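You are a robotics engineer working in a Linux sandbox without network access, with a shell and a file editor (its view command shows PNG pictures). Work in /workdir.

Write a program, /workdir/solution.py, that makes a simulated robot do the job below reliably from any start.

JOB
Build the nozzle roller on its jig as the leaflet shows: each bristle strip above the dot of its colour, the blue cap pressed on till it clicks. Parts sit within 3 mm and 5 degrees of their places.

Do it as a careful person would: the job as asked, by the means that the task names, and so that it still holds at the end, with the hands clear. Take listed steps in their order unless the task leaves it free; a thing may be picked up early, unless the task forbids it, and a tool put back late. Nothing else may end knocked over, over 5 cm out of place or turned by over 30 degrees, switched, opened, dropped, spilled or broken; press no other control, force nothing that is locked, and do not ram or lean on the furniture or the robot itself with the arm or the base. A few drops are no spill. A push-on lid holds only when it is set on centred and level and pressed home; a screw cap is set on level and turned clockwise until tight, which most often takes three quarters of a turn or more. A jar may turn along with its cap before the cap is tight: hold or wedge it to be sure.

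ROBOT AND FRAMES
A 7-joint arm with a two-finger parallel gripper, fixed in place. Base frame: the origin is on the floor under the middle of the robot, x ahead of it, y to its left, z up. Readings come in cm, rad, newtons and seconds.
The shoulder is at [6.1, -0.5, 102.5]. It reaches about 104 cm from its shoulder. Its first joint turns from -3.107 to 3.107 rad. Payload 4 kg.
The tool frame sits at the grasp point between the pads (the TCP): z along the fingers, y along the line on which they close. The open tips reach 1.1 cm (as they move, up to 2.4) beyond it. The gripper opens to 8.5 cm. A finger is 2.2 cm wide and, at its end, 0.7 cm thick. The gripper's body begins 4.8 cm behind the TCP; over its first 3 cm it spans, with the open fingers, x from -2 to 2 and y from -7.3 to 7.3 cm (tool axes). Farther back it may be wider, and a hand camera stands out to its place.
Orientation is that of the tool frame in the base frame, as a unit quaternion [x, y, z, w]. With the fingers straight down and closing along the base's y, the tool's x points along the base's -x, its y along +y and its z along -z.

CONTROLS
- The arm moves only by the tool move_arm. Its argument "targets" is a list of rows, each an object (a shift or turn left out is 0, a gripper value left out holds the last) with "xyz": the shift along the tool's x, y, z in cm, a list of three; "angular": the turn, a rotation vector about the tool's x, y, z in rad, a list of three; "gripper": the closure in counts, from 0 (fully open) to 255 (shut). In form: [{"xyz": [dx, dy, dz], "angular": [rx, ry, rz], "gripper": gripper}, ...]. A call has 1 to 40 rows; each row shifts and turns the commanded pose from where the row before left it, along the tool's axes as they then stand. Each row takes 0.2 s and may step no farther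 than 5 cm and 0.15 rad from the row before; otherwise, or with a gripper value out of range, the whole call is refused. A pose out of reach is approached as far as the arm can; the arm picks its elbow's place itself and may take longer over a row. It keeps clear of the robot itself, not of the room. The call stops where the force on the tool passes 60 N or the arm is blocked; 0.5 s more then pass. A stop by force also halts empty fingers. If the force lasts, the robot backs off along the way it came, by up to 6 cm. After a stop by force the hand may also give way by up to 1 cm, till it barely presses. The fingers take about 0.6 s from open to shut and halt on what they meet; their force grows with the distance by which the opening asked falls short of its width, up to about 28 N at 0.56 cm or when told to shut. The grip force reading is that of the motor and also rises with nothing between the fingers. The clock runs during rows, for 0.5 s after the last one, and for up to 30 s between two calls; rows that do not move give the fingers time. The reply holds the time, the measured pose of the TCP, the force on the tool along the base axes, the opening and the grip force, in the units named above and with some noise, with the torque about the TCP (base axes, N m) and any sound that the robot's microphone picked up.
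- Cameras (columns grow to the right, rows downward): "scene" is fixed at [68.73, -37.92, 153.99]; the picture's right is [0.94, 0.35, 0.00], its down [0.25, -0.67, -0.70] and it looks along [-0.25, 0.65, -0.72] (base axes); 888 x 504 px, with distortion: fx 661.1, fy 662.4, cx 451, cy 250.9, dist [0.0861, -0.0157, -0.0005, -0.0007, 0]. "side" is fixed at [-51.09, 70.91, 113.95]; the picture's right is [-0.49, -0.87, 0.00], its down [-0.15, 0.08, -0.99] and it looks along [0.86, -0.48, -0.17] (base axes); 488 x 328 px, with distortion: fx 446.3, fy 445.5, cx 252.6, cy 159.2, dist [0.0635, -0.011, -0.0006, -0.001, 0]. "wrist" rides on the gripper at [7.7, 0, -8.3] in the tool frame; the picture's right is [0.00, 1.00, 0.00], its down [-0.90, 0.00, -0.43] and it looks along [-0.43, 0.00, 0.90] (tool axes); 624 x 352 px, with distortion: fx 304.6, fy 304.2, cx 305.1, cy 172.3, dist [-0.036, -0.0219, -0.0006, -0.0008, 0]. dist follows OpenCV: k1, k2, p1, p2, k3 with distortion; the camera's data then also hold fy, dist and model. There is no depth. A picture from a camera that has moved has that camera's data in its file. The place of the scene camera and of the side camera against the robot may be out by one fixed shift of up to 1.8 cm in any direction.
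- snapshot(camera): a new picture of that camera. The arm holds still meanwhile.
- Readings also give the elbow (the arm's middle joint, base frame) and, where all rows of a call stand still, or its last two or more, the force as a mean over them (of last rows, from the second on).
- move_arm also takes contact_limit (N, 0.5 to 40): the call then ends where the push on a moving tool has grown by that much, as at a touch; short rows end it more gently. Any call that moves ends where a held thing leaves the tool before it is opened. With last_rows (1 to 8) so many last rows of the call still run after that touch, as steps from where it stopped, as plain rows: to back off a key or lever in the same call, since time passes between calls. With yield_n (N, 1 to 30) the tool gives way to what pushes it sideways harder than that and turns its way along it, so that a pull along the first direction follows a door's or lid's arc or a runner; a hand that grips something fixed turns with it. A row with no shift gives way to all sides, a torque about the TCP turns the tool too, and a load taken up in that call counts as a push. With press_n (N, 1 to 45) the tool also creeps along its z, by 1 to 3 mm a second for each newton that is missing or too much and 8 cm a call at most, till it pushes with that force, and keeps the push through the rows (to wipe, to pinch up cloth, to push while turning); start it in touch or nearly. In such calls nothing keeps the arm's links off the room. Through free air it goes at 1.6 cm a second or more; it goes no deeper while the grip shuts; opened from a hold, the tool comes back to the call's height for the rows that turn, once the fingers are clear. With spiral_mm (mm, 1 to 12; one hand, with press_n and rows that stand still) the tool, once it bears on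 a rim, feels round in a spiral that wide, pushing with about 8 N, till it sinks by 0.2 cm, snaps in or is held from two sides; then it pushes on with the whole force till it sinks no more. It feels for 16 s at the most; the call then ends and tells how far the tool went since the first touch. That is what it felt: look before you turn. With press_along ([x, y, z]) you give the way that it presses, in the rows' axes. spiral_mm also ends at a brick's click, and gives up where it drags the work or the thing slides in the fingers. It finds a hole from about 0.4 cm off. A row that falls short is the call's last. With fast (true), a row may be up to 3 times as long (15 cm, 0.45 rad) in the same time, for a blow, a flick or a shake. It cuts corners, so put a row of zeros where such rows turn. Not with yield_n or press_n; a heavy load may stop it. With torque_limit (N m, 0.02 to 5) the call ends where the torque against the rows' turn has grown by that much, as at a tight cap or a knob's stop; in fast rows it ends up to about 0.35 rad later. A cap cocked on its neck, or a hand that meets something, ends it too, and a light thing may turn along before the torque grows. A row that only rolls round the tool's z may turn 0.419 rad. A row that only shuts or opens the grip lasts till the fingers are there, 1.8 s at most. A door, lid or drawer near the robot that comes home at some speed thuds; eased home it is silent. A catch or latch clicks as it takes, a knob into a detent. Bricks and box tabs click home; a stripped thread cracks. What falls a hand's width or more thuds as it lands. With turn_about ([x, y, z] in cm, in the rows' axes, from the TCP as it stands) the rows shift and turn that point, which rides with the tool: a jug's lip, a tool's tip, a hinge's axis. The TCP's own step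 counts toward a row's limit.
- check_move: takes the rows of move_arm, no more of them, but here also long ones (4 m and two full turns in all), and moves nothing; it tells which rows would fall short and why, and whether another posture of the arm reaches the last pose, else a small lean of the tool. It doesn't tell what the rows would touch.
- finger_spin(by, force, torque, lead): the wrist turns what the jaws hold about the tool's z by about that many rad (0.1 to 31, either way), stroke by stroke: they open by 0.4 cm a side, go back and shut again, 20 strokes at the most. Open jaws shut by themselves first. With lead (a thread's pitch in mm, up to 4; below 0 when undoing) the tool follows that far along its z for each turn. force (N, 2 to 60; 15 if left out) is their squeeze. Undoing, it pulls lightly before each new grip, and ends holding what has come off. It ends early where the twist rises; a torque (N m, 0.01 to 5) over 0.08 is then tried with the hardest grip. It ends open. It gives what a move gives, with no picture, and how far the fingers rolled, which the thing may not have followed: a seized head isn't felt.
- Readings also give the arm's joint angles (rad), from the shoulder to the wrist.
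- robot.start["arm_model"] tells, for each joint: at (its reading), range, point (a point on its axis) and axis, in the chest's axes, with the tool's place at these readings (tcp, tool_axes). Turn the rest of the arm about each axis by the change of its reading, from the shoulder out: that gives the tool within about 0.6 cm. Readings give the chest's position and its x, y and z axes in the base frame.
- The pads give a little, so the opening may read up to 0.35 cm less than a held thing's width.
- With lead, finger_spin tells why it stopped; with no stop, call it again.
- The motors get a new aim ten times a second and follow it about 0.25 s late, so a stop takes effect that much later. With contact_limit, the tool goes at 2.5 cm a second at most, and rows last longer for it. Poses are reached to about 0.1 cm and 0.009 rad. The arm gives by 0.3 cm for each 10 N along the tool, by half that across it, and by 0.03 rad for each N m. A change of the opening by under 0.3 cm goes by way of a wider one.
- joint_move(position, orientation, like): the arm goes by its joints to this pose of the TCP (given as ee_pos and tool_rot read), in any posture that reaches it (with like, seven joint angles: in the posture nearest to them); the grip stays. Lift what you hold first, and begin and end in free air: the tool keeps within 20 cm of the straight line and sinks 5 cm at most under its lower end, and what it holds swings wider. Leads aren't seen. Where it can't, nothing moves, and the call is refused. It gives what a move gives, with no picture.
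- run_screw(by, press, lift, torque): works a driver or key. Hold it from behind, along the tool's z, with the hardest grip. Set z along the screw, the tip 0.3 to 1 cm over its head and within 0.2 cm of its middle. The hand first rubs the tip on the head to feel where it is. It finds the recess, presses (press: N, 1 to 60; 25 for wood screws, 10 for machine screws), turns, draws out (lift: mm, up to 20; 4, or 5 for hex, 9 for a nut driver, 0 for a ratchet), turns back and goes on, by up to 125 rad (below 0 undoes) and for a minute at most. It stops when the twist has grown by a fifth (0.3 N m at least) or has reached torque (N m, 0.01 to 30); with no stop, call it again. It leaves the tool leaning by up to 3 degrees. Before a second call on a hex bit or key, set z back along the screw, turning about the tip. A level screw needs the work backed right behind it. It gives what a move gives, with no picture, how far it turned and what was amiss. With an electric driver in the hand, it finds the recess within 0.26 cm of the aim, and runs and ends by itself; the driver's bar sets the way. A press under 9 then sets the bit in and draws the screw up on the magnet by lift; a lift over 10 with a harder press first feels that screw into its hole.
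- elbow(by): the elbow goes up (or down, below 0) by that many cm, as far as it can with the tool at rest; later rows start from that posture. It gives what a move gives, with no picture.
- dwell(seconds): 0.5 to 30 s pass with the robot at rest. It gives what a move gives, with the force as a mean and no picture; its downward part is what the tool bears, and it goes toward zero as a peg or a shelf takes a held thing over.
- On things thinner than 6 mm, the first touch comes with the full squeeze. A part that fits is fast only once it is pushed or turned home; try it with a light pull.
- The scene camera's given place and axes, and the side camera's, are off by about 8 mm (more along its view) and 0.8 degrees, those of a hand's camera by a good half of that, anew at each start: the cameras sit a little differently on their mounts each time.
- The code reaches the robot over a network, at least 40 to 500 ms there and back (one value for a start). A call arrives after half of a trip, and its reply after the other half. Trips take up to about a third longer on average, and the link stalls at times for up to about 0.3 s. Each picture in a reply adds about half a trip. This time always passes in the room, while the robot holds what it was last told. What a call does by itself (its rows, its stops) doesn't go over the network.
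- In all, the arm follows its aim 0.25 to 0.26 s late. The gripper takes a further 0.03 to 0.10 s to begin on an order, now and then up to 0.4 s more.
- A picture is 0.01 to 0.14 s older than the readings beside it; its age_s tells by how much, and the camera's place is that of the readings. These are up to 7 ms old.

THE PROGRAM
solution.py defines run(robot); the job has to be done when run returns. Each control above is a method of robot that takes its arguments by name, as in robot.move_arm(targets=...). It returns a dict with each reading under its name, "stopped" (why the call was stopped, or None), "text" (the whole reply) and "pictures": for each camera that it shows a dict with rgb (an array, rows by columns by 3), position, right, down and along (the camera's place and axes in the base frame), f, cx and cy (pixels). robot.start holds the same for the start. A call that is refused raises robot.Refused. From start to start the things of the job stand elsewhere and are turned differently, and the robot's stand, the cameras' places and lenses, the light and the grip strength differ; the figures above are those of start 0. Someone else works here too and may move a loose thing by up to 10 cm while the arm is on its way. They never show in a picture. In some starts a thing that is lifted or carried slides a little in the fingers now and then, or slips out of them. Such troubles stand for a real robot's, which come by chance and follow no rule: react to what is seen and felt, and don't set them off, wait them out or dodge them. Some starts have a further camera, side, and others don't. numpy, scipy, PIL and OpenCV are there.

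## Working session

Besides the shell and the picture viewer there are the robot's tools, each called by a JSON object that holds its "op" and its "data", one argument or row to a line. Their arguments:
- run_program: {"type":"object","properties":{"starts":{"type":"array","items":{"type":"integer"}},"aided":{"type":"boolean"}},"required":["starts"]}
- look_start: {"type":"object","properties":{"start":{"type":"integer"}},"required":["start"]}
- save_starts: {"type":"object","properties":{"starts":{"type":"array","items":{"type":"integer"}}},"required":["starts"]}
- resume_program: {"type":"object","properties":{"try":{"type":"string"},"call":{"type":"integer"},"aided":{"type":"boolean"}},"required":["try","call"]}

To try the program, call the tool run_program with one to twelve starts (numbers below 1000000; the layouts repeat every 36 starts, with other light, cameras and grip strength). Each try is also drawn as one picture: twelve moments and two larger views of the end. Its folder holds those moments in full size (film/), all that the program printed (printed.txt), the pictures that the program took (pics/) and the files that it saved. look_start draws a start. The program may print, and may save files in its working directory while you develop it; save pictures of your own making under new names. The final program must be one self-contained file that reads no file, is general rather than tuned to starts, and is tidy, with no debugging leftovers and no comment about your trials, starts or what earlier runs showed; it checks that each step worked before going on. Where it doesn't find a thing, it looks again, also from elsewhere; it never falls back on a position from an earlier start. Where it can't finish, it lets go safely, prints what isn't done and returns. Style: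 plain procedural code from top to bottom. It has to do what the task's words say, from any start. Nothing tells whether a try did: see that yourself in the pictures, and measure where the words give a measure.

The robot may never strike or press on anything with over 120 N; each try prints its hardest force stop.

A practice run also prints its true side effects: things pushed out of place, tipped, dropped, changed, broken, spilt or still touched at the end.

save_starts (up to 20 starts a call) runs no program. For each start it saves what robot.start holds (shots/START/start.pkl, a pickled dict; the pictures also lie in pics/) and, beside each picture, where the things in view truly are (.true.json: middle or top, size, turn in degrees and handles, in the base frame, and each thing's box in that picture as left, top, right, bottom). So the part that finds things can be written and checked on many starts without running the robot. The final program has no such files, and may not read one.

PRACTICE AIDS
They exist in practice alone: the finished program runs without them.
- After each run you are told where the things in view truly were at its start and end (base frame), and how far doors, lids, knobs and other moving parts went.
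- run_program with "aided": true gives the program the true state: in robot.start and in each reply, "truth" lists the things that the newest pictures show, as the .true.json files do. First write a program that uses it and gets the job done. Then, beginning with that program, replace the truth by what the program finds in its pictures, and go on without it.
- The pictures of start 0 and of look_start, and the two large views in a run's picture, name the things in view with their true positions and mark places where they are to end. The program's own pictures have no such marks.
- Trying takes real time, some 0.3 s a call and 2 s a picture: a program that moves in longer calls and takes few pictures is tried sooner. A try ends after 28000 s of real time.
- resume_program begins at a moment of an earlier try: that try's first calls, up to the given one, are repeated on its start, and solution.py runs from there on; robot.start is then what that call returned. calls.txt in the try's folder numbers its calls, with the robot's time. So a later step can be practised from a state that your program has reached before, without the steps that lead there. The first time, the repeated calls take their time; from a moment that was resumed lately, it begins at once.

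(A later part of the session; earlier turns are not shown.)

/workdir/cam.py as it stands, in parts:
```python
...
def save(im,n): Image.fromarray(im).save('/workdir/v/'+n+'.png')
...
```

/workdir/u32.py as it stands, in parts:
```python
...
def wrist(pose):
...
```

{"op": "run_program", "data": {
  "starts": [222,223,224,225,226,227,228,229,230,231,232,233]
}}

```text
start 222: the program ran to its end; ended at 516 s after 265 calls; force stops 0; side effects: none; picture: runs/040_start222/film.png
truly, at the start (base frame, cm): yellow bristle strip middle [34.3, 30.8, 78.5], turned -45.0 degrees; green bristle strip middle [41.4, 37.8, 78.5], turned -45.0 degrees; yellow bristle strip middle [44.9, 41.4, 78.5], turned -45.0 degrees; green bristle strip middle [37.8, 34.3, 78.5], turned -45.0 degrees; red thread guard middle [41.4, 16.2, 72.4], turned 82.0 degrees; white toothed pulley middle [29.1, 26.8, 72.6], turned 17.0 degrees; sealed bearing middle [65.4, 28.8, 72.4], turned 136.0 degrees; blue bearing cap middle [49.0, 14.0, 72.9], turned 174.0 degrees
truly, at the end (base frame, cm): yellow bristle strip middle [53.8, 28.3, 80.1], turned -44.0 degrees; green bristle strip middle [53.8, 31.2, 80.2], turned 44.0 degrees; yellow bristle strip middle [50.8, 31.2, 80.1], turned 135.0 degrees; green bristle strip middle [50.8, 28.3, 80.2], turned -135.0 degrees; red thread guard middle [52.3, 29.7, 86.6], turned 137.0 degrees; white toothed pulley middle [52.4, 29.7, 87.7], turned 17.0 degrees; blue bearing cap middle [52.3, 29.7, 89.4], turned -147.0 degrees; leaflet middle [65.7, 43.9, 86.8], turned -44.0 degrees; electric cross screwdriver middle [31.0, 65.0, 87.9], turned -45.0 degrees; red scrap tray middle [26.7, 45.1, 73.2], turned -45.0 degrees
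truly, parts that move: way bar (green end pushed in: it drives in; red: o slides from -5 (shut) to 5 (open) mm: -5 at the start, -5 to -5 on the way, -5 at the end; electric cross screwdriver shaft turns from 0 (shut) to 360 (open) degrees: 0 at the start, 0 to 0 on the way, 0 at the end
The roller is built.

start 223: the program ran to its end; ended at 730 s after 350 calls; force stops 0; side effects: none; picture: runs/040_start223/film.png
truly, at the start (base frame, cm): yellow bristle strip middle [44.9, 34.3, 78.5], turned -45.0 degrees; green bristle strip middle [52.0, 41.4, 78.5], turned -45.0 degrees; yellow bristle strip middle [55.5, 44.9, 78.5], turned -45.0 degrees; green bristle strip middle [48.4, 37.8, 78.5], turned -45.0 degrees; red thread guard middle [52.9, 18.0, 72.4], turned -114.0 degrees; white toothed pulley middle [45.4, 26.0, 72.6], turned -111.0 degrees; sealed bearing middle [55.3, 52.7, 72.4], turned -40.0 degrees; blue bearing cap middle [60.9, 25.0, 72.9], turned -65.0 degrees
truly, at the end (base frame, cm): yellow bristle strip middle [61.4, 34.7, 80.2], turned 135.0 degrees; green bristle strip middle [61.5, 31.7, 80.2], turned -134.0 degrees; yellow bristle strip middle [64.4, 31.7, 80.1], turned -46.0 degrees; green bristle strip middle [64.5, 34.7, 80.1], turned 44.0 degrees; red thread guard middle [63.0, 33.2, 86.6], turned -139.0 degrees; white toothed pulley middle [63.0, 33.2, 87.7], turned -133.0 degrees; blue bearing cap middle [62.9, 33.2, 89.4], turned -40.0 degrees; leaflet middle [71.6, 50.8, 86.8], turned -49.0 degrees; red scrap tray middle [37.3, 48.7, 73.2], turned -45.0 degrees; electric cross screwdriver middle [41.6, 68.5, 87.9], turned -45.0 degrees
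truly, parts that move: way bar (green end pushed in: it drives in; red: o slides from -5 (shut) to 5 (open) mm: -5 at the start, -5 to -5 on the way, -5 at the end; electric cross screwdriver shaft turns from 0 (shut) to 360 (open) degrees: 0 at the start, 0 to 0 on the way, 0 at the end
The roller is built.

start 224: the program ran to its end; ended at 544 s after 272 calls; force stops 0; side effects: none; picture: runs/040_start224/film.png
truly, at the start (base frame, cm): yellow bristle strip middle [44.9, 20.2, 78.5], turned -45.0 degrees; green bristle strip middle [52.0, 27.2, 78.5], turned -45.0 degrees; yellow bristle strip middle [55.5, 30.8, 78.5], turned -45.0 degrees; green bristle strip middle [48.4, 23.7, 78.5], turned -45.0 degrees; red thread guard middle [79.7, 12.8, 72.4], turned -48.0 degrees; white toothed pulley middle [47.9, 7.0, 72.6], turned -173.0 degrees; sealed bearing middle [49.4, 15.0, 72.4], turned 107.0 degrees; blue bearing cap middle [72.0, 11.8, 72.9], turned 71.0 degrees
truly, at the end (base frame, cm): yellow bristle strip middle [61.5, 20.6, 80.2], turned 135.0 degrees; green bristle strip middle [61.4, 17.6, 80.2], turned -135.0 degrees; yellow bristle strip middle [64.4, 17.7, 80.2], turned -44.0 degrees; green bristle strip middle [64.4, 20.6, 80.2], turned 45.0 degrees; red thread guard middle [62.9, 19.1, 86.6], turned -43.0 degrees; white toothed pulley middle [63.0, 19.1, 87.7], turned 168.0 degrees; sealed bearing middle [62.9, 19.1, 88.7], turned 92.0 degrees; blue bearing cap middle [62.9, 19.1, 89.4], turned 70.0 degrees; leaflet middle [77.1, 33.7, 86.8], turned -45.0 degrees; red scrap tray middle [37.3, 34.5, 73.2], turned -45.0 degrees; electric cross screwdriver middle [41.6, 54.4, 87.9], turned -45.0 degrees
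truly, parts that move: way bar (green end pushed in: it drives in; red: o slides from -5 (shut) to 5 (open) mm: -5 at the start, -5 to -5 on the way, -5 at the end; electric cross screwdriver shaft turns from 0 (shut) to 360 (open) degrees: 0 at the start, 0 to 0 on the way, 0 at the end
The roller is built.

start 225: the program ran to its end; ended at 671 s after 320 calls; force stops 0; side effects: none; picture: runs/040_start225/film.png
truly, at the start (base frame, cm): yellow bristle strip middle [62.6, 11.7, 78.5], turned -135.0 degrees; green bristle strip middle [69.6, 4.6, 78.5], turned -135.0 degrees; yellow bristle strip middle [73.2, 1.1, 78.5], turned -135.0 degrees; green bristle strip middle [66.1, 8.1, 78.5], turned -135.0 degrees; red thread guard middle [52.1, -3.3, 72.4], turned -156.0 degrees; white toothed pulley middle [52.9, 7.5, 72.6], turned 120.0 degrees; sealed bearing middle [65.0, -16.1, 72.4], turned 122.0 degrees; blue bearing cap middle [50.1, -12.8, 72.9], turned 120.0 degrees; leaflet middle [76.1, -20.5, 86.8], turned -135.0 degrees
truly, at the end (base frame, cm): yellow bristle strip middle [63.0, -4.9, 80.2], turned 45.0 degrees; green bristle strip middle [60.0, -4.9, 80.2], turned 135.0 degrees; yellow bristle strip middle [60.0, -7.8, 80.1], turned -136.0 degrees; green bristle strip middle [63.0, -7.9, 80.2], turned -45.0 degrees; red thread guard middle [61.5, -6.3, 86.6], turned 147.0 degrees; white toothed pulley middle [61.5, -6.4, 87.7], turned 80.0 degrees; sealed bearing middle [61.5, -6.4, 88.7], turned 84.0 degrees; blue bearing cap middle [61.5, -6.4, 89.4], turned 89.0 degrees; leaflet middle [76.1, -20.5, 86.8], turned -135.0 degrees; red scrap tray middle [76.9, 19.2, 73.2], turned -135.0 degrees; electric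 cross screwdriver middle [96.8, 14.9, 87.9], turned -135.0 degrees
truly, parts that move: way bar (green end pushed in: it drives in; red: o slides from -5 (shut) to 5 (open) mm: -5 at the start, -5 to -5 on the way, -5 at the end; electric cross screwdriver shaft turns from 0 (shut) to 360 (open) degrees: 0 at the start, 0 to 0 on the way, 0 at the end
The roller is built.

start 226: the program ran to its end; ended at 573 s after 282 calls; force stops 0; side effects: none; picture: runs/040_start226/film.png
truly, at the start (base frame, cm): yellow bristle strip middle [44.9, 34.3, 78.5], turned -45.0 degrees; green bristle strip middle [52.0, 41.4, 78.5], turned -45.0 degrees; yellow bristle strip middle [55.5, 44.9, 78.5], turned -45.0 degrees; green bristle strip middle [48.4, 37.8, 78.5], turned -45.0 degrees; red thread guard middle [49.4, 21.5, 72.4], turned 138.0 degrees; white toothed pulley middle [36.4, 33.2, 72.6], turned 141.0 degrees; sealed bearing middle [63.6, 22.7, 72.4], turned 84.0 degrees; blue bearing cap middle [59.2, 17.0, 72.9], turned -80.0 degrees
truly, at the end (base frame, cm): yellow bristle strip middle [61.5, 34.8, 80.2], turned 134.0 degrees; green bristle strip middle [61.4, 31.8, 80.2], turned -135.0 degrees; yellow bristle strip middle [64.4, 31.8, 80.2], turned -45.0 degrees; green bristle strip middle [64.4, 34.8, 80.2], turned 45.0 degrees; red thread guard middle [62.9, 33.2, 86.6], turned 86.0 degrees; white toothed pulley middle [62.9, 33.2, 87.7], turned 111.0 degrees; sealed bearing middle [62.9, 33.2, 88.7], turned 105.0 degrees; blue bearing cap middle [62.9, 33.2, 89.4], turned -51.0 degrees; leaflet middle [68.8, 50.6, 86.8], turned -42.0 degrees; red scrap tray middle [37.3, 48.7, 73.2], turned -45.0 degrees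; electric cross screwdriver middle [41.6, 68.5, 87.9], turned -45.0 degrees
truly, parts that move: way bar (green end pushed in: it drives in; red: o slides from -5 (shut) to 5 (open) mm: -5 at the start, -5 to -5 on the way, -5 at the end; electric cross screwdriver shaft turns from 0 (shut) to 360 (open) degrees: 0 at the start, 0 to 0 on the way, 0 at the end
The roller is built.

start 227: the program ran to its end; ended at 624 s after 272 calls; force stops 0; side effects: none; picture: runs/040_start227/film.png
truly, at the start (base frame, cm): yellow bristle strip middle [41.4, 16.6, 78.5], turned -45.0 degrees; green bristle strip middle [48.4, 23.7, 78.5], turned -45.0 degrees; yellow bristle strip middle [52.0, 27.2, 78.5], turned -45.0 degrees; green bristle strip middle [44.9, 20.2, 78.5], turned -45.0 degrees; red thread guard middle [50.6, 1.4, 72.4], turned -146.0 degrees; white toothed pulley middle [62.8, 24.0, 72.6], turned 111.0 degrees; sealed bearing middle [70.9, 9.2, 72.4], turned 91.0 degrees; blue bearing cap middle [53.4, 36.1, 72.9], turned 69.0 degrees; electric cross screwdriver middle [38.1, 50.9, 87.9], turned -45.0 degrees; leaflet middle [73.6, 30.2, 86.8], turned -45.0 degrees; way bar (green end pushed in: it drives in; red: o middle [38.4, 51.2, 82.8], slid to -0.5 (shut -0.5, open 0.5); red scrap tray middle [33.8, 31.0, 73.2], turned -45.0 degrees
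truly, at the end (base frame, cm): yellow bristle strip middle [57.9, 17.1, 80.2], turned 134.0 degrees; green bristle strip middle [57.9, 14.1, 80.1], turned -135.0 degrees; yellow bristle strip middle [60.9, 14.1, 80.2], turned -45.0 degrees; green bristle strip middle [60.9, 17.0, 80.2], turned 45.0 degrees; red thread guard middle [59.4, 15.6, 86.6], turned -152.0 degrees; white toothed pulley middle [59.4, 15.5, 87.7], turned 62.0 degrees; sealed bearing middle [59.4, 15.6, 88.7], turned 98.0 degrees; blue bearing cap middle [59.4, 15.6, 89.4], turned 83.0 degrees; leaflet middle [73.6, 30.2, 86.8], turned -45.0 degrees; red scrap tray middle [33.8, 31.0, 73.2], turned -45.0 degrees; electric cross screwdriver middle [38.1, 50.9, 87.9], turned -45.0 degrees
truly, parts that move: way bar (green end pushed in: it drives in; red: o slides from -5 (shut) to 5 (open) mm: -5 at the start, -5 to -5 on the way, -5 at the end; electric cross screwdriver shaft turns from 0 (shut) to 360 (open) degrees: 0 at the start, 0 to 0 on the way, 0 at the end
The roller is built.

start 228: the program ran to its end; ended at 642 s after 305 calls; force stops 0; side effects: none; picture: runs/040_start228/film.png
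truly, at the start (base frame, cm): yellow bristle strip middle [41.4, 30.8, 78.5], turned -45.0 degrees; green bristle strip middle [48.4, 37.8, 78.5], turned -45.0 degrees; yellow bristle strip middle [52.0, 41.4, 78.5], turned -45.0 degrees; green bristle strip middle [44.9, 34.3, 78.5], turned -45.0 degrees; red thread guard middle [58.7, 13.6, 72.4], turned 161.0 degrees; white toothed pulley middle [51.4, 20.1, 72.6], turned -95.0 degrees; sealed bearing middle [65.5, 17.8, 72.4], turned 86.0 degrees; blue bearing cap middle [47.4, 26.8, 72.9], turned 138.0 degrees; leaflet middle [71.8, 42.7, 86.8], turned -43.0 degrees; red scrap tray middle [33.8, 45.1, 73.2], turned -45.0 degrees; electric cross screwdriver middle [38.1, 65.0, 87.9], turned -45.0 degrees
truly, at the end (base frame, cm): yellow bristle strip middle [58.0, 31.2, 80.2], turned 134.0 degrees; green bristle strip middle [57.9, 28.3, 80.1], turned -137.0 degrees; yellow bristle strip middle [60.9, 28.2, 80.2], turned -45.0 degrees; green bristle strip middle [60.9, 31.2, 80.2], turned 45.0 degrees; red thread guard middle [59.4, 29.7, 86.6], turned 160.0 degrees; white toothed pulley middle [59.4, 29.7, 87.7], turned -100.0 degrees; sealed bearing middle [59.4, 29.7, 88.7], turned 97.0 degrees; blue bearing cap middle [59.4, 29.7, 89.4], turned 125.0 degrees; leaflet middle [71.8, 42.7, 86.8], turned -43.0 degrees; red scrap tray middle [33.8, 45.1, 73.2], turned -45.0 degrees; electric cross screwdriver middle [38.1, 65.0, 87.9], turned -45.0 degrees
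truly, parts that move: way bar (green end pushed in: it drives in; red: o slides from -5 (shut) to 5 (open) mm: -5 at the start, -5 to -5 on the way, -5 at the end; electric cross screwdriver shaft turns from 0 (shut) to 360 (open) degrees: 0 at the start, 0 to 0 on the way, 0 at the end
The roller is built.

start 229: the program ran to its end; ended at 514 s after 274 calls; force stops 0; side effects: none; picture: runs/040_start229/film.png
truly, at the start (base frame, cm): yellow bristle strip middle [41.4, 30.8, 78.5], turned -45.0 degrees; green bristle strip middle [48.4, 37.8, 78.5], turned -45.0 degrees; yellow bristle strip middle [52.0, 41.4, 78.5], turned -45.0 degrees; green bristle strip middle [44.9, 34.3, 78.5], turned -45.0 degrees; red thread guard middle [67.8, 19.1, 72.4], turned 130.0 degrees; white toothed pulley middle [47.6, 28.1, 72.6], turned 107.0 degrees; sealed bearing middle [44.3, 16.5, 72.4], turned -100.0 degrees; blue bearing cap middle [71.7, 23.3, 72.9], turned -68.0 degrees
truly, at the end (base frame, cm): yellow bristle strip middle [57.9, 31.2, 80.2], turned 134.0 degrees; green bristle strip middle [57.9, 28.2, 80.2], turned -136.0 degrees; yellow bristle strip middle [60.9, 28.3, 80.2], turned -44.0 degrees; green bristle strip middle [60.9, 31.2, 80.2], turned 45.0 degrees; red thread guard middle [59.4, 29.7, 86.6], turned 129.0 degrees; white toothed pulley middle [59.4, 29.7, 87.7], turned 93.0 degrees; sealed bearing middle [59.4, 29.7, 88.7], turned -114.0 degrees; blue bearing cap middle [59.4, 29.7, 89.4], turned -67.0 degrees; leaflet middle [71.2, 42.3, 86.8], turned -49.0 degrees; red scrap tray middle [33.8, 45.1, 73.2], turned -45.0 degrees; electric cross screwdriver middle [38.1, 65.0, 87.9], turned -45.0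 degrees
truly, parts that move: way bar (green end pushed in: it drives in; red: o slides from -5 (shut) to 5 (open) mm: -5 at the start, -5 to -5 on the way, -5 at the end; electric cross screwdriver shaft turns from 0 (shut) to 360 (open) degrees: 0 at the start, 0 to 0 on the way, 0 at the end
The roller is built.

start 230: the program ran to its end; ended at 536 s after 280 calls; force stops 0; side effects: none; picture: runs/040_start230/film.png
truly, at the start (base frame, cm): yellow bristle strip middle [44.9, 34.3, 78.5], turned -45.0 degrees; green bristle strip middle [52.0, 41.4, 78.5], turned -45.0 degrees; yellow bristle strip middle [55.5, 44.9, 78.5], turned -45.0 degrees; green bristle strip middle [48.4, 37.8, 78.5], turned -45.0 degrees; red thread guard middle [59.9, 22.0, 72.4], turned 44.0 degrees; white toothed pulley middle [44.5, 26.0, 72.6], turned -114.0 degrees; sealed bearing middle [64.2, 6.4, 72.4], turned 162.0 degrees; blue bearing cap middle [59.5, 12.1, 72.9], turned 41.0 degrees; red belt middle [22.6, 53.0, 74.1], turned -45.0 degrees; electric cross screwdriver middle [41.6, 68.5, 87.9], turned -45.0 degrees; red scrap tray middle [37.3, 48.7, 73.2], turned -45.0 degrees; cross head screw middle [24.5, 66.4, 78.1], turned -45.0 degrees; way bar (green end pushed in: it drives in; red: o middle [42.0, 68.9, 82.8], slid to -0.5 (shut -0.5, open 0.5); cross head screw middle [26.9, 70.8, 78.1], turned -45.0 degrees; purple roller middle [7.1, 63.9, 74.3], turned -45.0 degrees
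truly, at the end (base frame, cm): yellow bristle strip middle [61.4, 34.7, 80.2], turned 135.0 degrees; green bristle strip middle [61.4, 31.8, 80.1], turned -134.0 degrees; yellow bristle strip middle [64.4, 31.7, 80.1], turned -46.0 degrees; green bristle strip middle [64.4, 34.8, 80.2], turned 45.0 degrees; red thread guard middle [62.9, 33.2, 86.6], turned 61.0 degrees; white toothed pulley middle [62.9, 33.3, 87.7], turned -107.0 degrees; sealed bearing middle [62.9, 33.3, 88.7], turned -177.0 degrees; blue bearing cap middle [62.9, 33.2, 89.4], turned 56.0 degrees; leaflet middle [67.7, 47.1, 86.8], turned -46.0 degrees; red scrap tray middle [37.3, 48.7, 73.2], turned -45.0 degrees; electric cross screwdriver middle [41.6, 68.5, 87.9], turned -45.0 degrees
truly, parts that move: way bar (green end pushed in: it drives in; red: o slides from -5 (shut) to 5 (open) mm: -5 at the start, -5 to -5 on the way, -5 at the end; electric cross screwdriver shaft turns from 0 (shut) to 360 (open) degrees: 0 at the start, 0 to 0 on the way, 0 at the end
The roller is built.

start 231: the program ran to its end; ended at 617 s after 324 calls; force stops 0; side effects: none; picture: runs/040_start231/film.png
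truly, at the start (base frame, cm): yellow bristle strip middle [41.4, 37.8, 78.5], turned -45.0 degrees; green bristle strip middle [48.4, 44.9, 78.5], turned -45.0 degrees; yellow bristle strip middle [52.0, 48.4, 78.5], turned -45.0 degrees; green bristle strip middle [44.9, 41.4, 78.5], turned -45.0 degrees; red thread guard middle [48.1, 28.3, 72.4], turned -82.0 degrees; white toothed pulley middle [71.2, 39.0, 72.6], turned 135.0 degrees; sealed bearing middle [56.9, 13.5, 72.4], turned 57.0 degrees; blue bearing cap middle [73.1, 30.7, 72.9], turned 180.0 degrees
truly, at the end (base frame, cm): yellow bristle strip middle [57.9, 38.3, 80.2], turned 134.0 degrees; green bristle strip middle [57.9, 35.2, 80.2], turned -135.0 degrees; yellow bristle strip middle [60.9, 35.3, 80.2], turned -44.0 degrees; green bristle strip middle [60.9, 38.2, 80.2], turned 45.0 degrees; red thread guard middle [59.4, 36.8, 86.6], turned -41.0 degrees; white toothed pulley middle [59.4, 36.8, 87.7], turned 149.0 degrees; sealed bearing middle [59.4, 36.8, 88.7], turned 72.0 degrees; blue bearing cap middle [59.4, 36.8, 89.4], turned -165.0 degrees; leaflet middle [73.6, 51.4, 86.8], turned -45.0 degrees; red scrap tray middle [33.8, 52.2, 73.2], turned -45.0 degrees; electric cross screwdriver middle [38.1, 72.1, 87.9], turned -45.0 degrees
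truly, parts that move: way bar (green end pushed in: it drives in; red: o slides from -5 (shut) to 5 (open) mm: -5 at the start, -5 to -5 on the way, -5 at the end; electric cross screwdriver shaft turns from 0 (shut) to 360 (open) degrees: 0 at the start, 0 to 0 on the way, 0 at the end
The roller is built.

start 232: the program ran to its end; ended at 531 s after 276 calls; force stops 0; side effects: none; picture: runs/040_start232/film.png
truly, at the start (base frame, cm): yellow bristle strip middle [48.4, 23.7, 78.5], turned -45.0 degrees; green bristle strip middle [55.5, 30.8, 78.5], turned -45.0 degrees; yellow bristle strip middle [59.0, 34.3, 78.5], turned -45.0 degrees; green bristle strip middle [52.0, 27.2, 78.5], turned -45.0 degrees; red thread guard middle [73.6, 11.9, 72.4], turned -99.0 degrees; white toothed pulley middle [65.1, -2.0, 72.6], turned 37.0 degrees; sealed bearing middle [42.1, 19.4, 72.4], turned 110.0 degrees; blue bearing cap middle [55.9, 9.8, 72.9], turned -102.0 degrees; electric cross screwdriver middle [45.2, 57.9, 87.9], turned -45.0 degrees; red scrap tray middle [40.9, 38.1, 73.2], turned -45.0 degrees; way bar (green end pushed in: it drives in; red: o middle [45.5, 58.3, 82.8], slid to -0.5 (shut -0.5, open 0.5); red belt middle [26.1, 42.4, 74.1], turned -45.0 degrees; electric cross screwdriver shaft middle [45.1, 57.9, 77.5], turned to 0.0 degrees (shut 0.0, open 360.0)
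truly, at the end (base frame, cm): yellow bristle strip middle [65.0, 24.1, 80.2], turned 135.0 degrees; green bristle strip middle [65.0, 21.1, 80.1], turned -134.0 degrees; yellow bristle strip middle [67.9, 21.2, 80.2], turned -45.0 degrees; green bristle strip middle [68.0, 24.1, 80.2], turned 45.0 degrees; red thread guard middle [66.4, 22.6, 86.6], turned -101.0 degrees; white toothed pulley middle [66.5, 22.6, 87.7], turned 52.0 degrees; sealed bearing middle [66.5, 22.6, 88.7], turned 96.0 degrees; blue bearing cap middle [66.5, 22.6, 89.4], turned -91.0 degrees; leaflet middle [78.5, 37.6, 86.8], turned -43.0 degrees; red scrap tray middle [40.9, 38.1, 73.2], turned -45.0 degrees; electric cross screwdriver middle [45.2, 57.9, 87.9], turned -45.0 degrees
truly, parts that move: way bar (green end pushed in: it drives in; red: o slides from -5 (shut) to 5 (open) mm: -5 at the start, -5 to -5 on the way, -5 at the end; electric cross screwdriver shaft turns from 0 (shut) to 360 (open) degrees: 0 at the start, 0 to 0 on the way, 0 at the end
The roller is built.

start 233: the program ran to its end; ended at 552 s after 274 calls; force stops 0; side effects: none; picture: runs/040_start233/film.png
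truly, at the start (base frame, cm): yellow bristle strip middle [23.7, -34.3, 78.5], turned -135.0 degrees; green bristle strip middle [30.8, -41.4, 78.5], turned -135.0 degrees; yellow bristle strip middle [34.3, -44.9, 78.5], turned -135.0 degrees; green bristle strip middle [27.2, -37.8, 78.5], turned -135.0 degrees; red thread guard middle [6.2, -50.0, 72.4], turned -151.0 degrees; white toothed pulley middle [9.5, -56.5, 72.6], turned -143.0 degrees; sealed bearing middle [23.6, -27.2, 72.4], turned 129.0 degrees; blue bearing cap middle [17.0, -62.3, 72.9], turned 117.0 degrees
truly, at the end (base frame, cm): yellow bristle strip middle [24.1, -50.9, 80.2], turned 46.0 degrees; green bristle strip middle [21.2, -50.8, 80.2], turned 136.0 degrees; yellow bristle strip middle [21.1, -53.8, 80.2], turned -135.0 degrees; green bristle strip middle [24.1, -53.9, 80.2], turned -46.0 degrees; red thread guard middle [22.6, -52.4, 86.6], turned -180.0 degrees; white toothed pulley middle [22.6, -52.3, 87.7], turned -157.0 degrees; sealed bearing middle [22.6, -52.3, 88.7], turned 84.0 degrees; blue bearing cap middle [22.6, -52.3, 89.4], turned 118.0 degrees; leaflet middle [42.3, -60.8, 86.8], turned -136.0 degrees; red scrap tray middle [38.0, -26.7, 73.2], turned -135.0 degrees; electric cross screwdriver middle [57.9, -31.0, 87.9], turned -135.0 degrees
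truly, parts that move: way bar (green end pushed in: it drives in; red: o slides from -5 (shut) to 5 (open) mm: -5 at the start, -5 to -5 on the way, -5 at the end; electric cross screwdriver shaft turns from 0 (shut) to 360 (open) degrees: 0 at the start, 0 to 0 on the way, 0 at the end
The roller is built.
```

```bash
cd /workdir; ls runs/040_start223; head -5 runs/040_start223/calls.txt | cut -c1-200; for d in runs/040_*; do echo "$d: pics $(ls $d/pics/*.png 2>/dev/null | wc -l)"; grep -i 'left the tool\|thud\|snap\b\|click\|blocked' $d/calls.txt | cut -c1-170; done
```

```text
calls.txt
film
film.png
pics
printed.txt
solution.py
1 4.5 s joint_move
2 5.5 s move_arm
3 8.9 s move_arm
4 9.0 s snapshot
5 11.7 s move_arm
runs/040_start222: pics 33
runs/040_start223: pics 53
runs/040_start224: pics 34
runs/040_start225: pics 43
runs/040_start226: pics 35
runs/040_start227: pics 32
runs/040_start228: pics 41
runs/040_start229: pics 33
runs/040_start230: pics 34
runs/040_start231: pics 45
runs/040_start232: pics 34
runs/040_start233: pics 34
```

View /workdir/runs/040_start223/film.png

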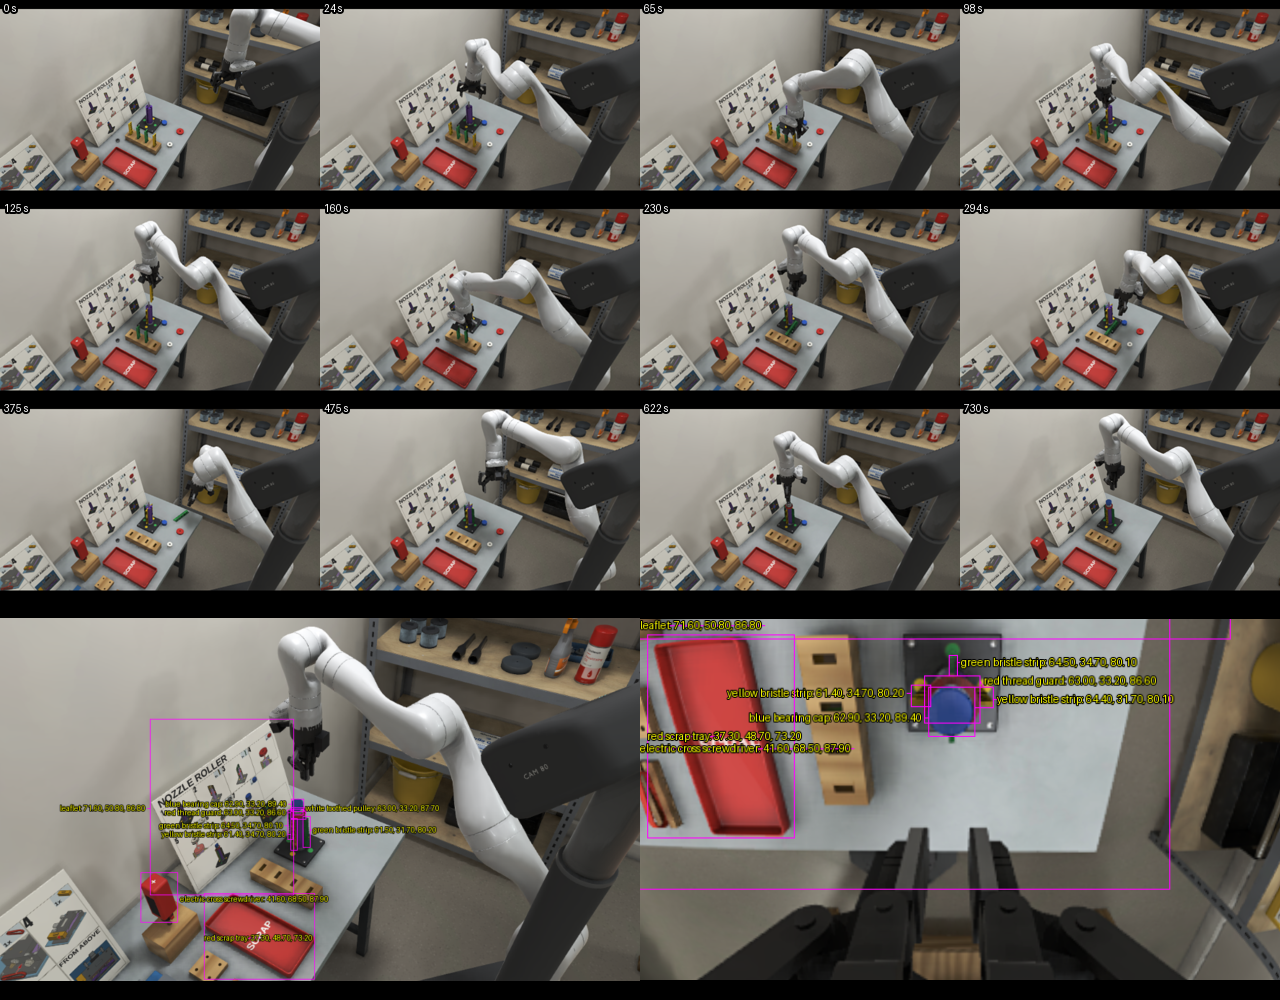

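```bash
cd /workdir && for s in 223 225 228 231; do echo $s $(grep snapshot runs/040_start$s/calls.txt | awk '{printf "%s ", $1}'); done; ls runs/040_start222/pics | tail -4; python3 - <<'EOF'
from PIL import Image, ImageDraw
import glob
ims=[]
for s in (222,223):
    f=sorted(glob.glob(f'/workdir/runs/040_start{s}/pics/*wrist.png'))[-1]; ims.append(Image.open(f).convert('RGB'))
W=Image.new('RGB',(1248,352))
for i,m in enumerate(ims): W.paste(m,(624*i,0))
W.save('/workdir/v/fin_a.png')
rows=[]
for s in (225,228,231):
    rows.append([(s,f) for f in sorted(glob.glob(f'/workdir/runs/040_start{s}/pics/*wrist.png'))[10:]])
allf=sum(rows,[]); n=len(allf); cols=9; w,h=178,100
W=Image.new('RGB',(cols*w,((n+cols-1)//cols)*h)); d=ImageDraw.Draw(W)
for i,(s,f) in enumerate(allf):
    W.paste(Image.open(f).convert('RGB').resize((w,h),Image.LANCZOS),((i%cols)*w,(i//cols)*h)); d.text(((i%cols)*w+2,(i//cols)*h+1),f'{s}:{f.split("/")[-1][:3]}',fill=(255,0,255))
W.save('/workdir/v/fin_b.png')
EOF
```

```text
223 4 6 8 10 12 14 16 18 27 30 37 53 60 76 84 101 116 118 120 122 124 126 128 130 132 147 149 151 153 155 157 159 161 163 173 175 183 205 207 209 211 213 216 224 241 249 267 275 293 301
225 4 6 8 10 12 14 16 18 27 30 37 53 60 76 83 99 106 122 124 126 130 138 148 158 177 185 202 219 221 223 225 227 229 231 233 235 239 247 264 272
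228 4 6 8 10 12 14 16 18 27 30 37 53 60 76 84 102 117 119 121 123 125 127 129 131 133 142 164 166 168 170 173 181 198 206 224 232 249 257
231 4 6 8 10 12 14 16 18 27 30 37 53 60 76 84 86 94 114 121 129 145 147 149 151 154 171 173 175 177 179 181 183 185 187 190 198 215 223 241 249 268 276
247_wrist.json
247_wrist.png
256_wrist.json
256_wrist.png
```

View /workdir/v/fin_a.png

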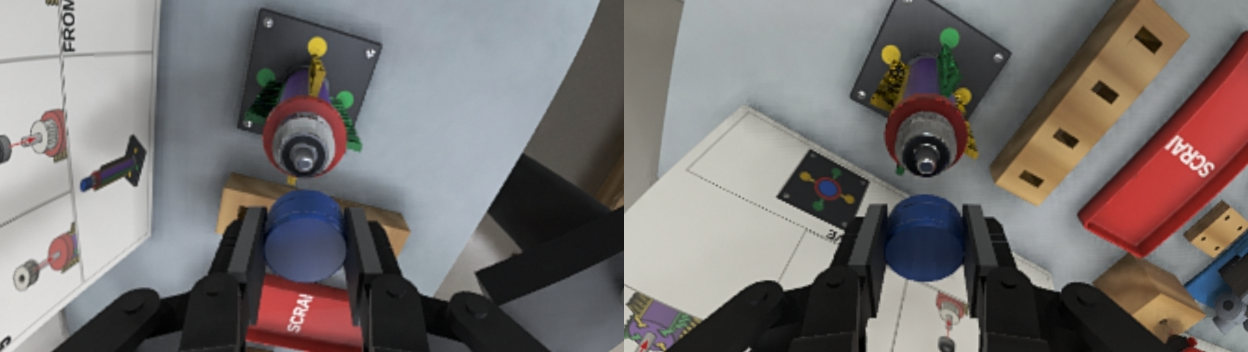

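View /workdir/v/fin_b.png

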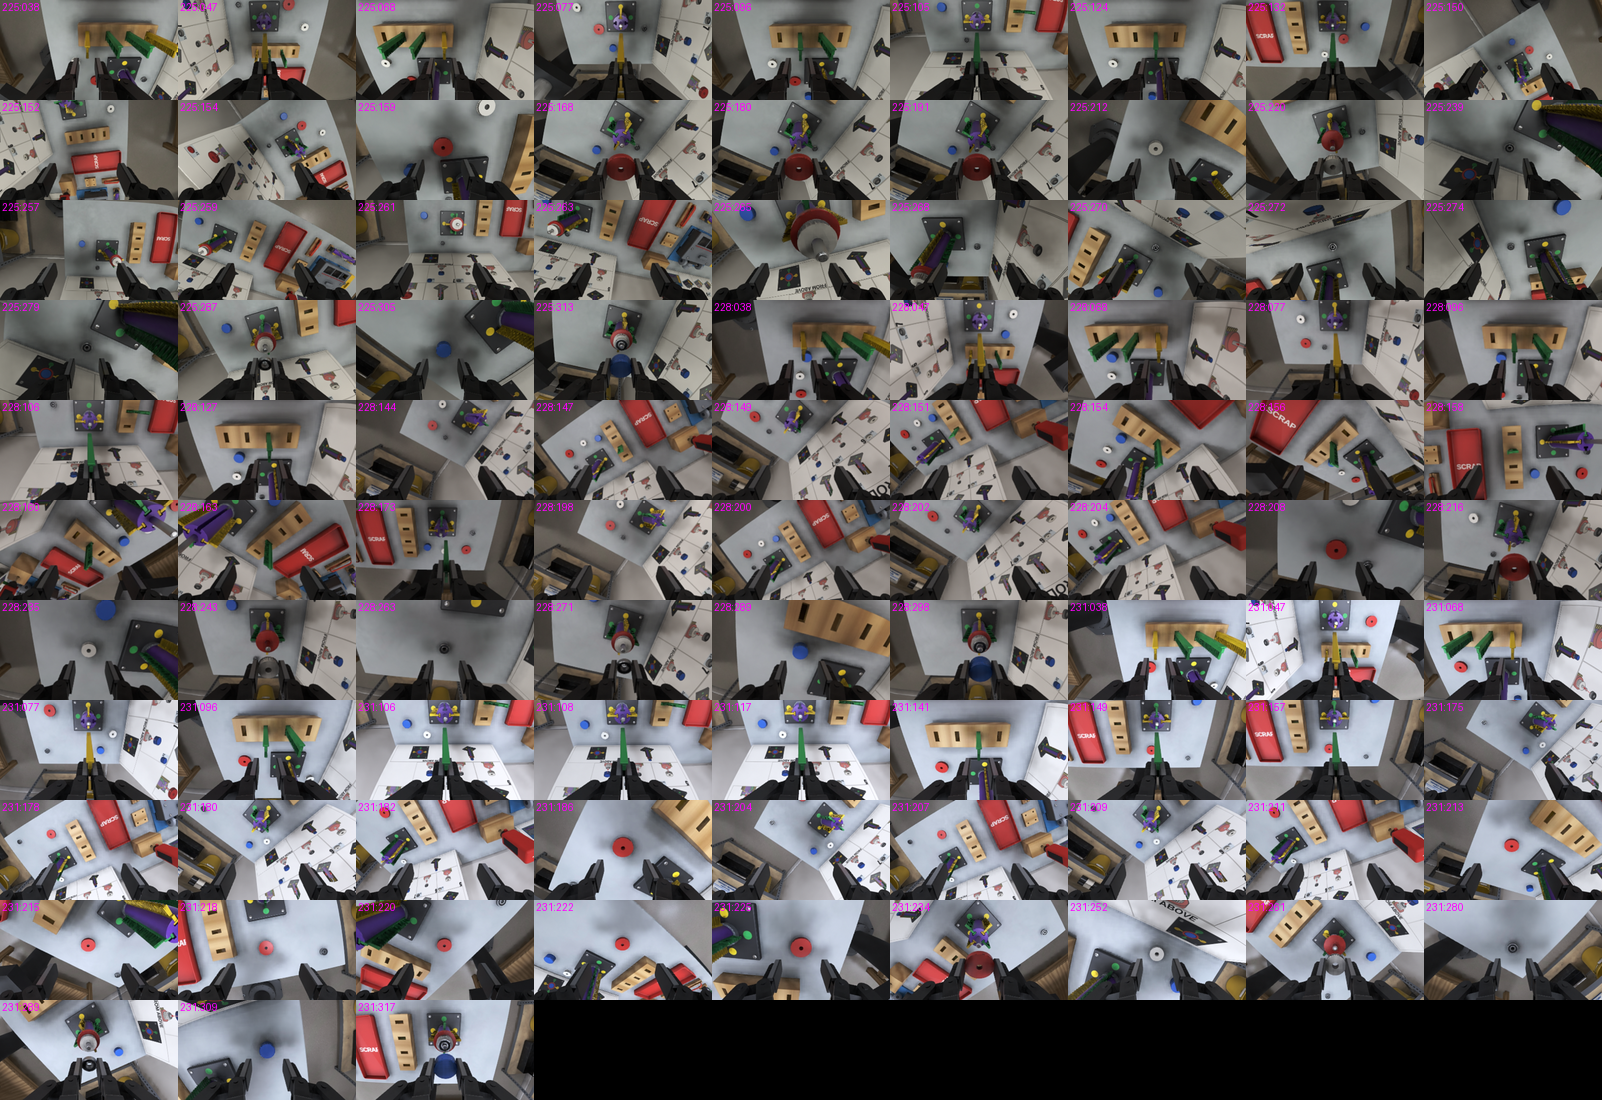

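```bash
cd /workdir && md5sum solution.py runs/040_start222/solution.py && python3 lint.py && grep -c 'note(' solution.py
```

```text
cbdbcb3f146bedf006a6432dec854780  solution.py
cbdbcb3f146bedf006a6432dec854780  runs/040_start222/solution.py
unused top: [] dups: []
0
```

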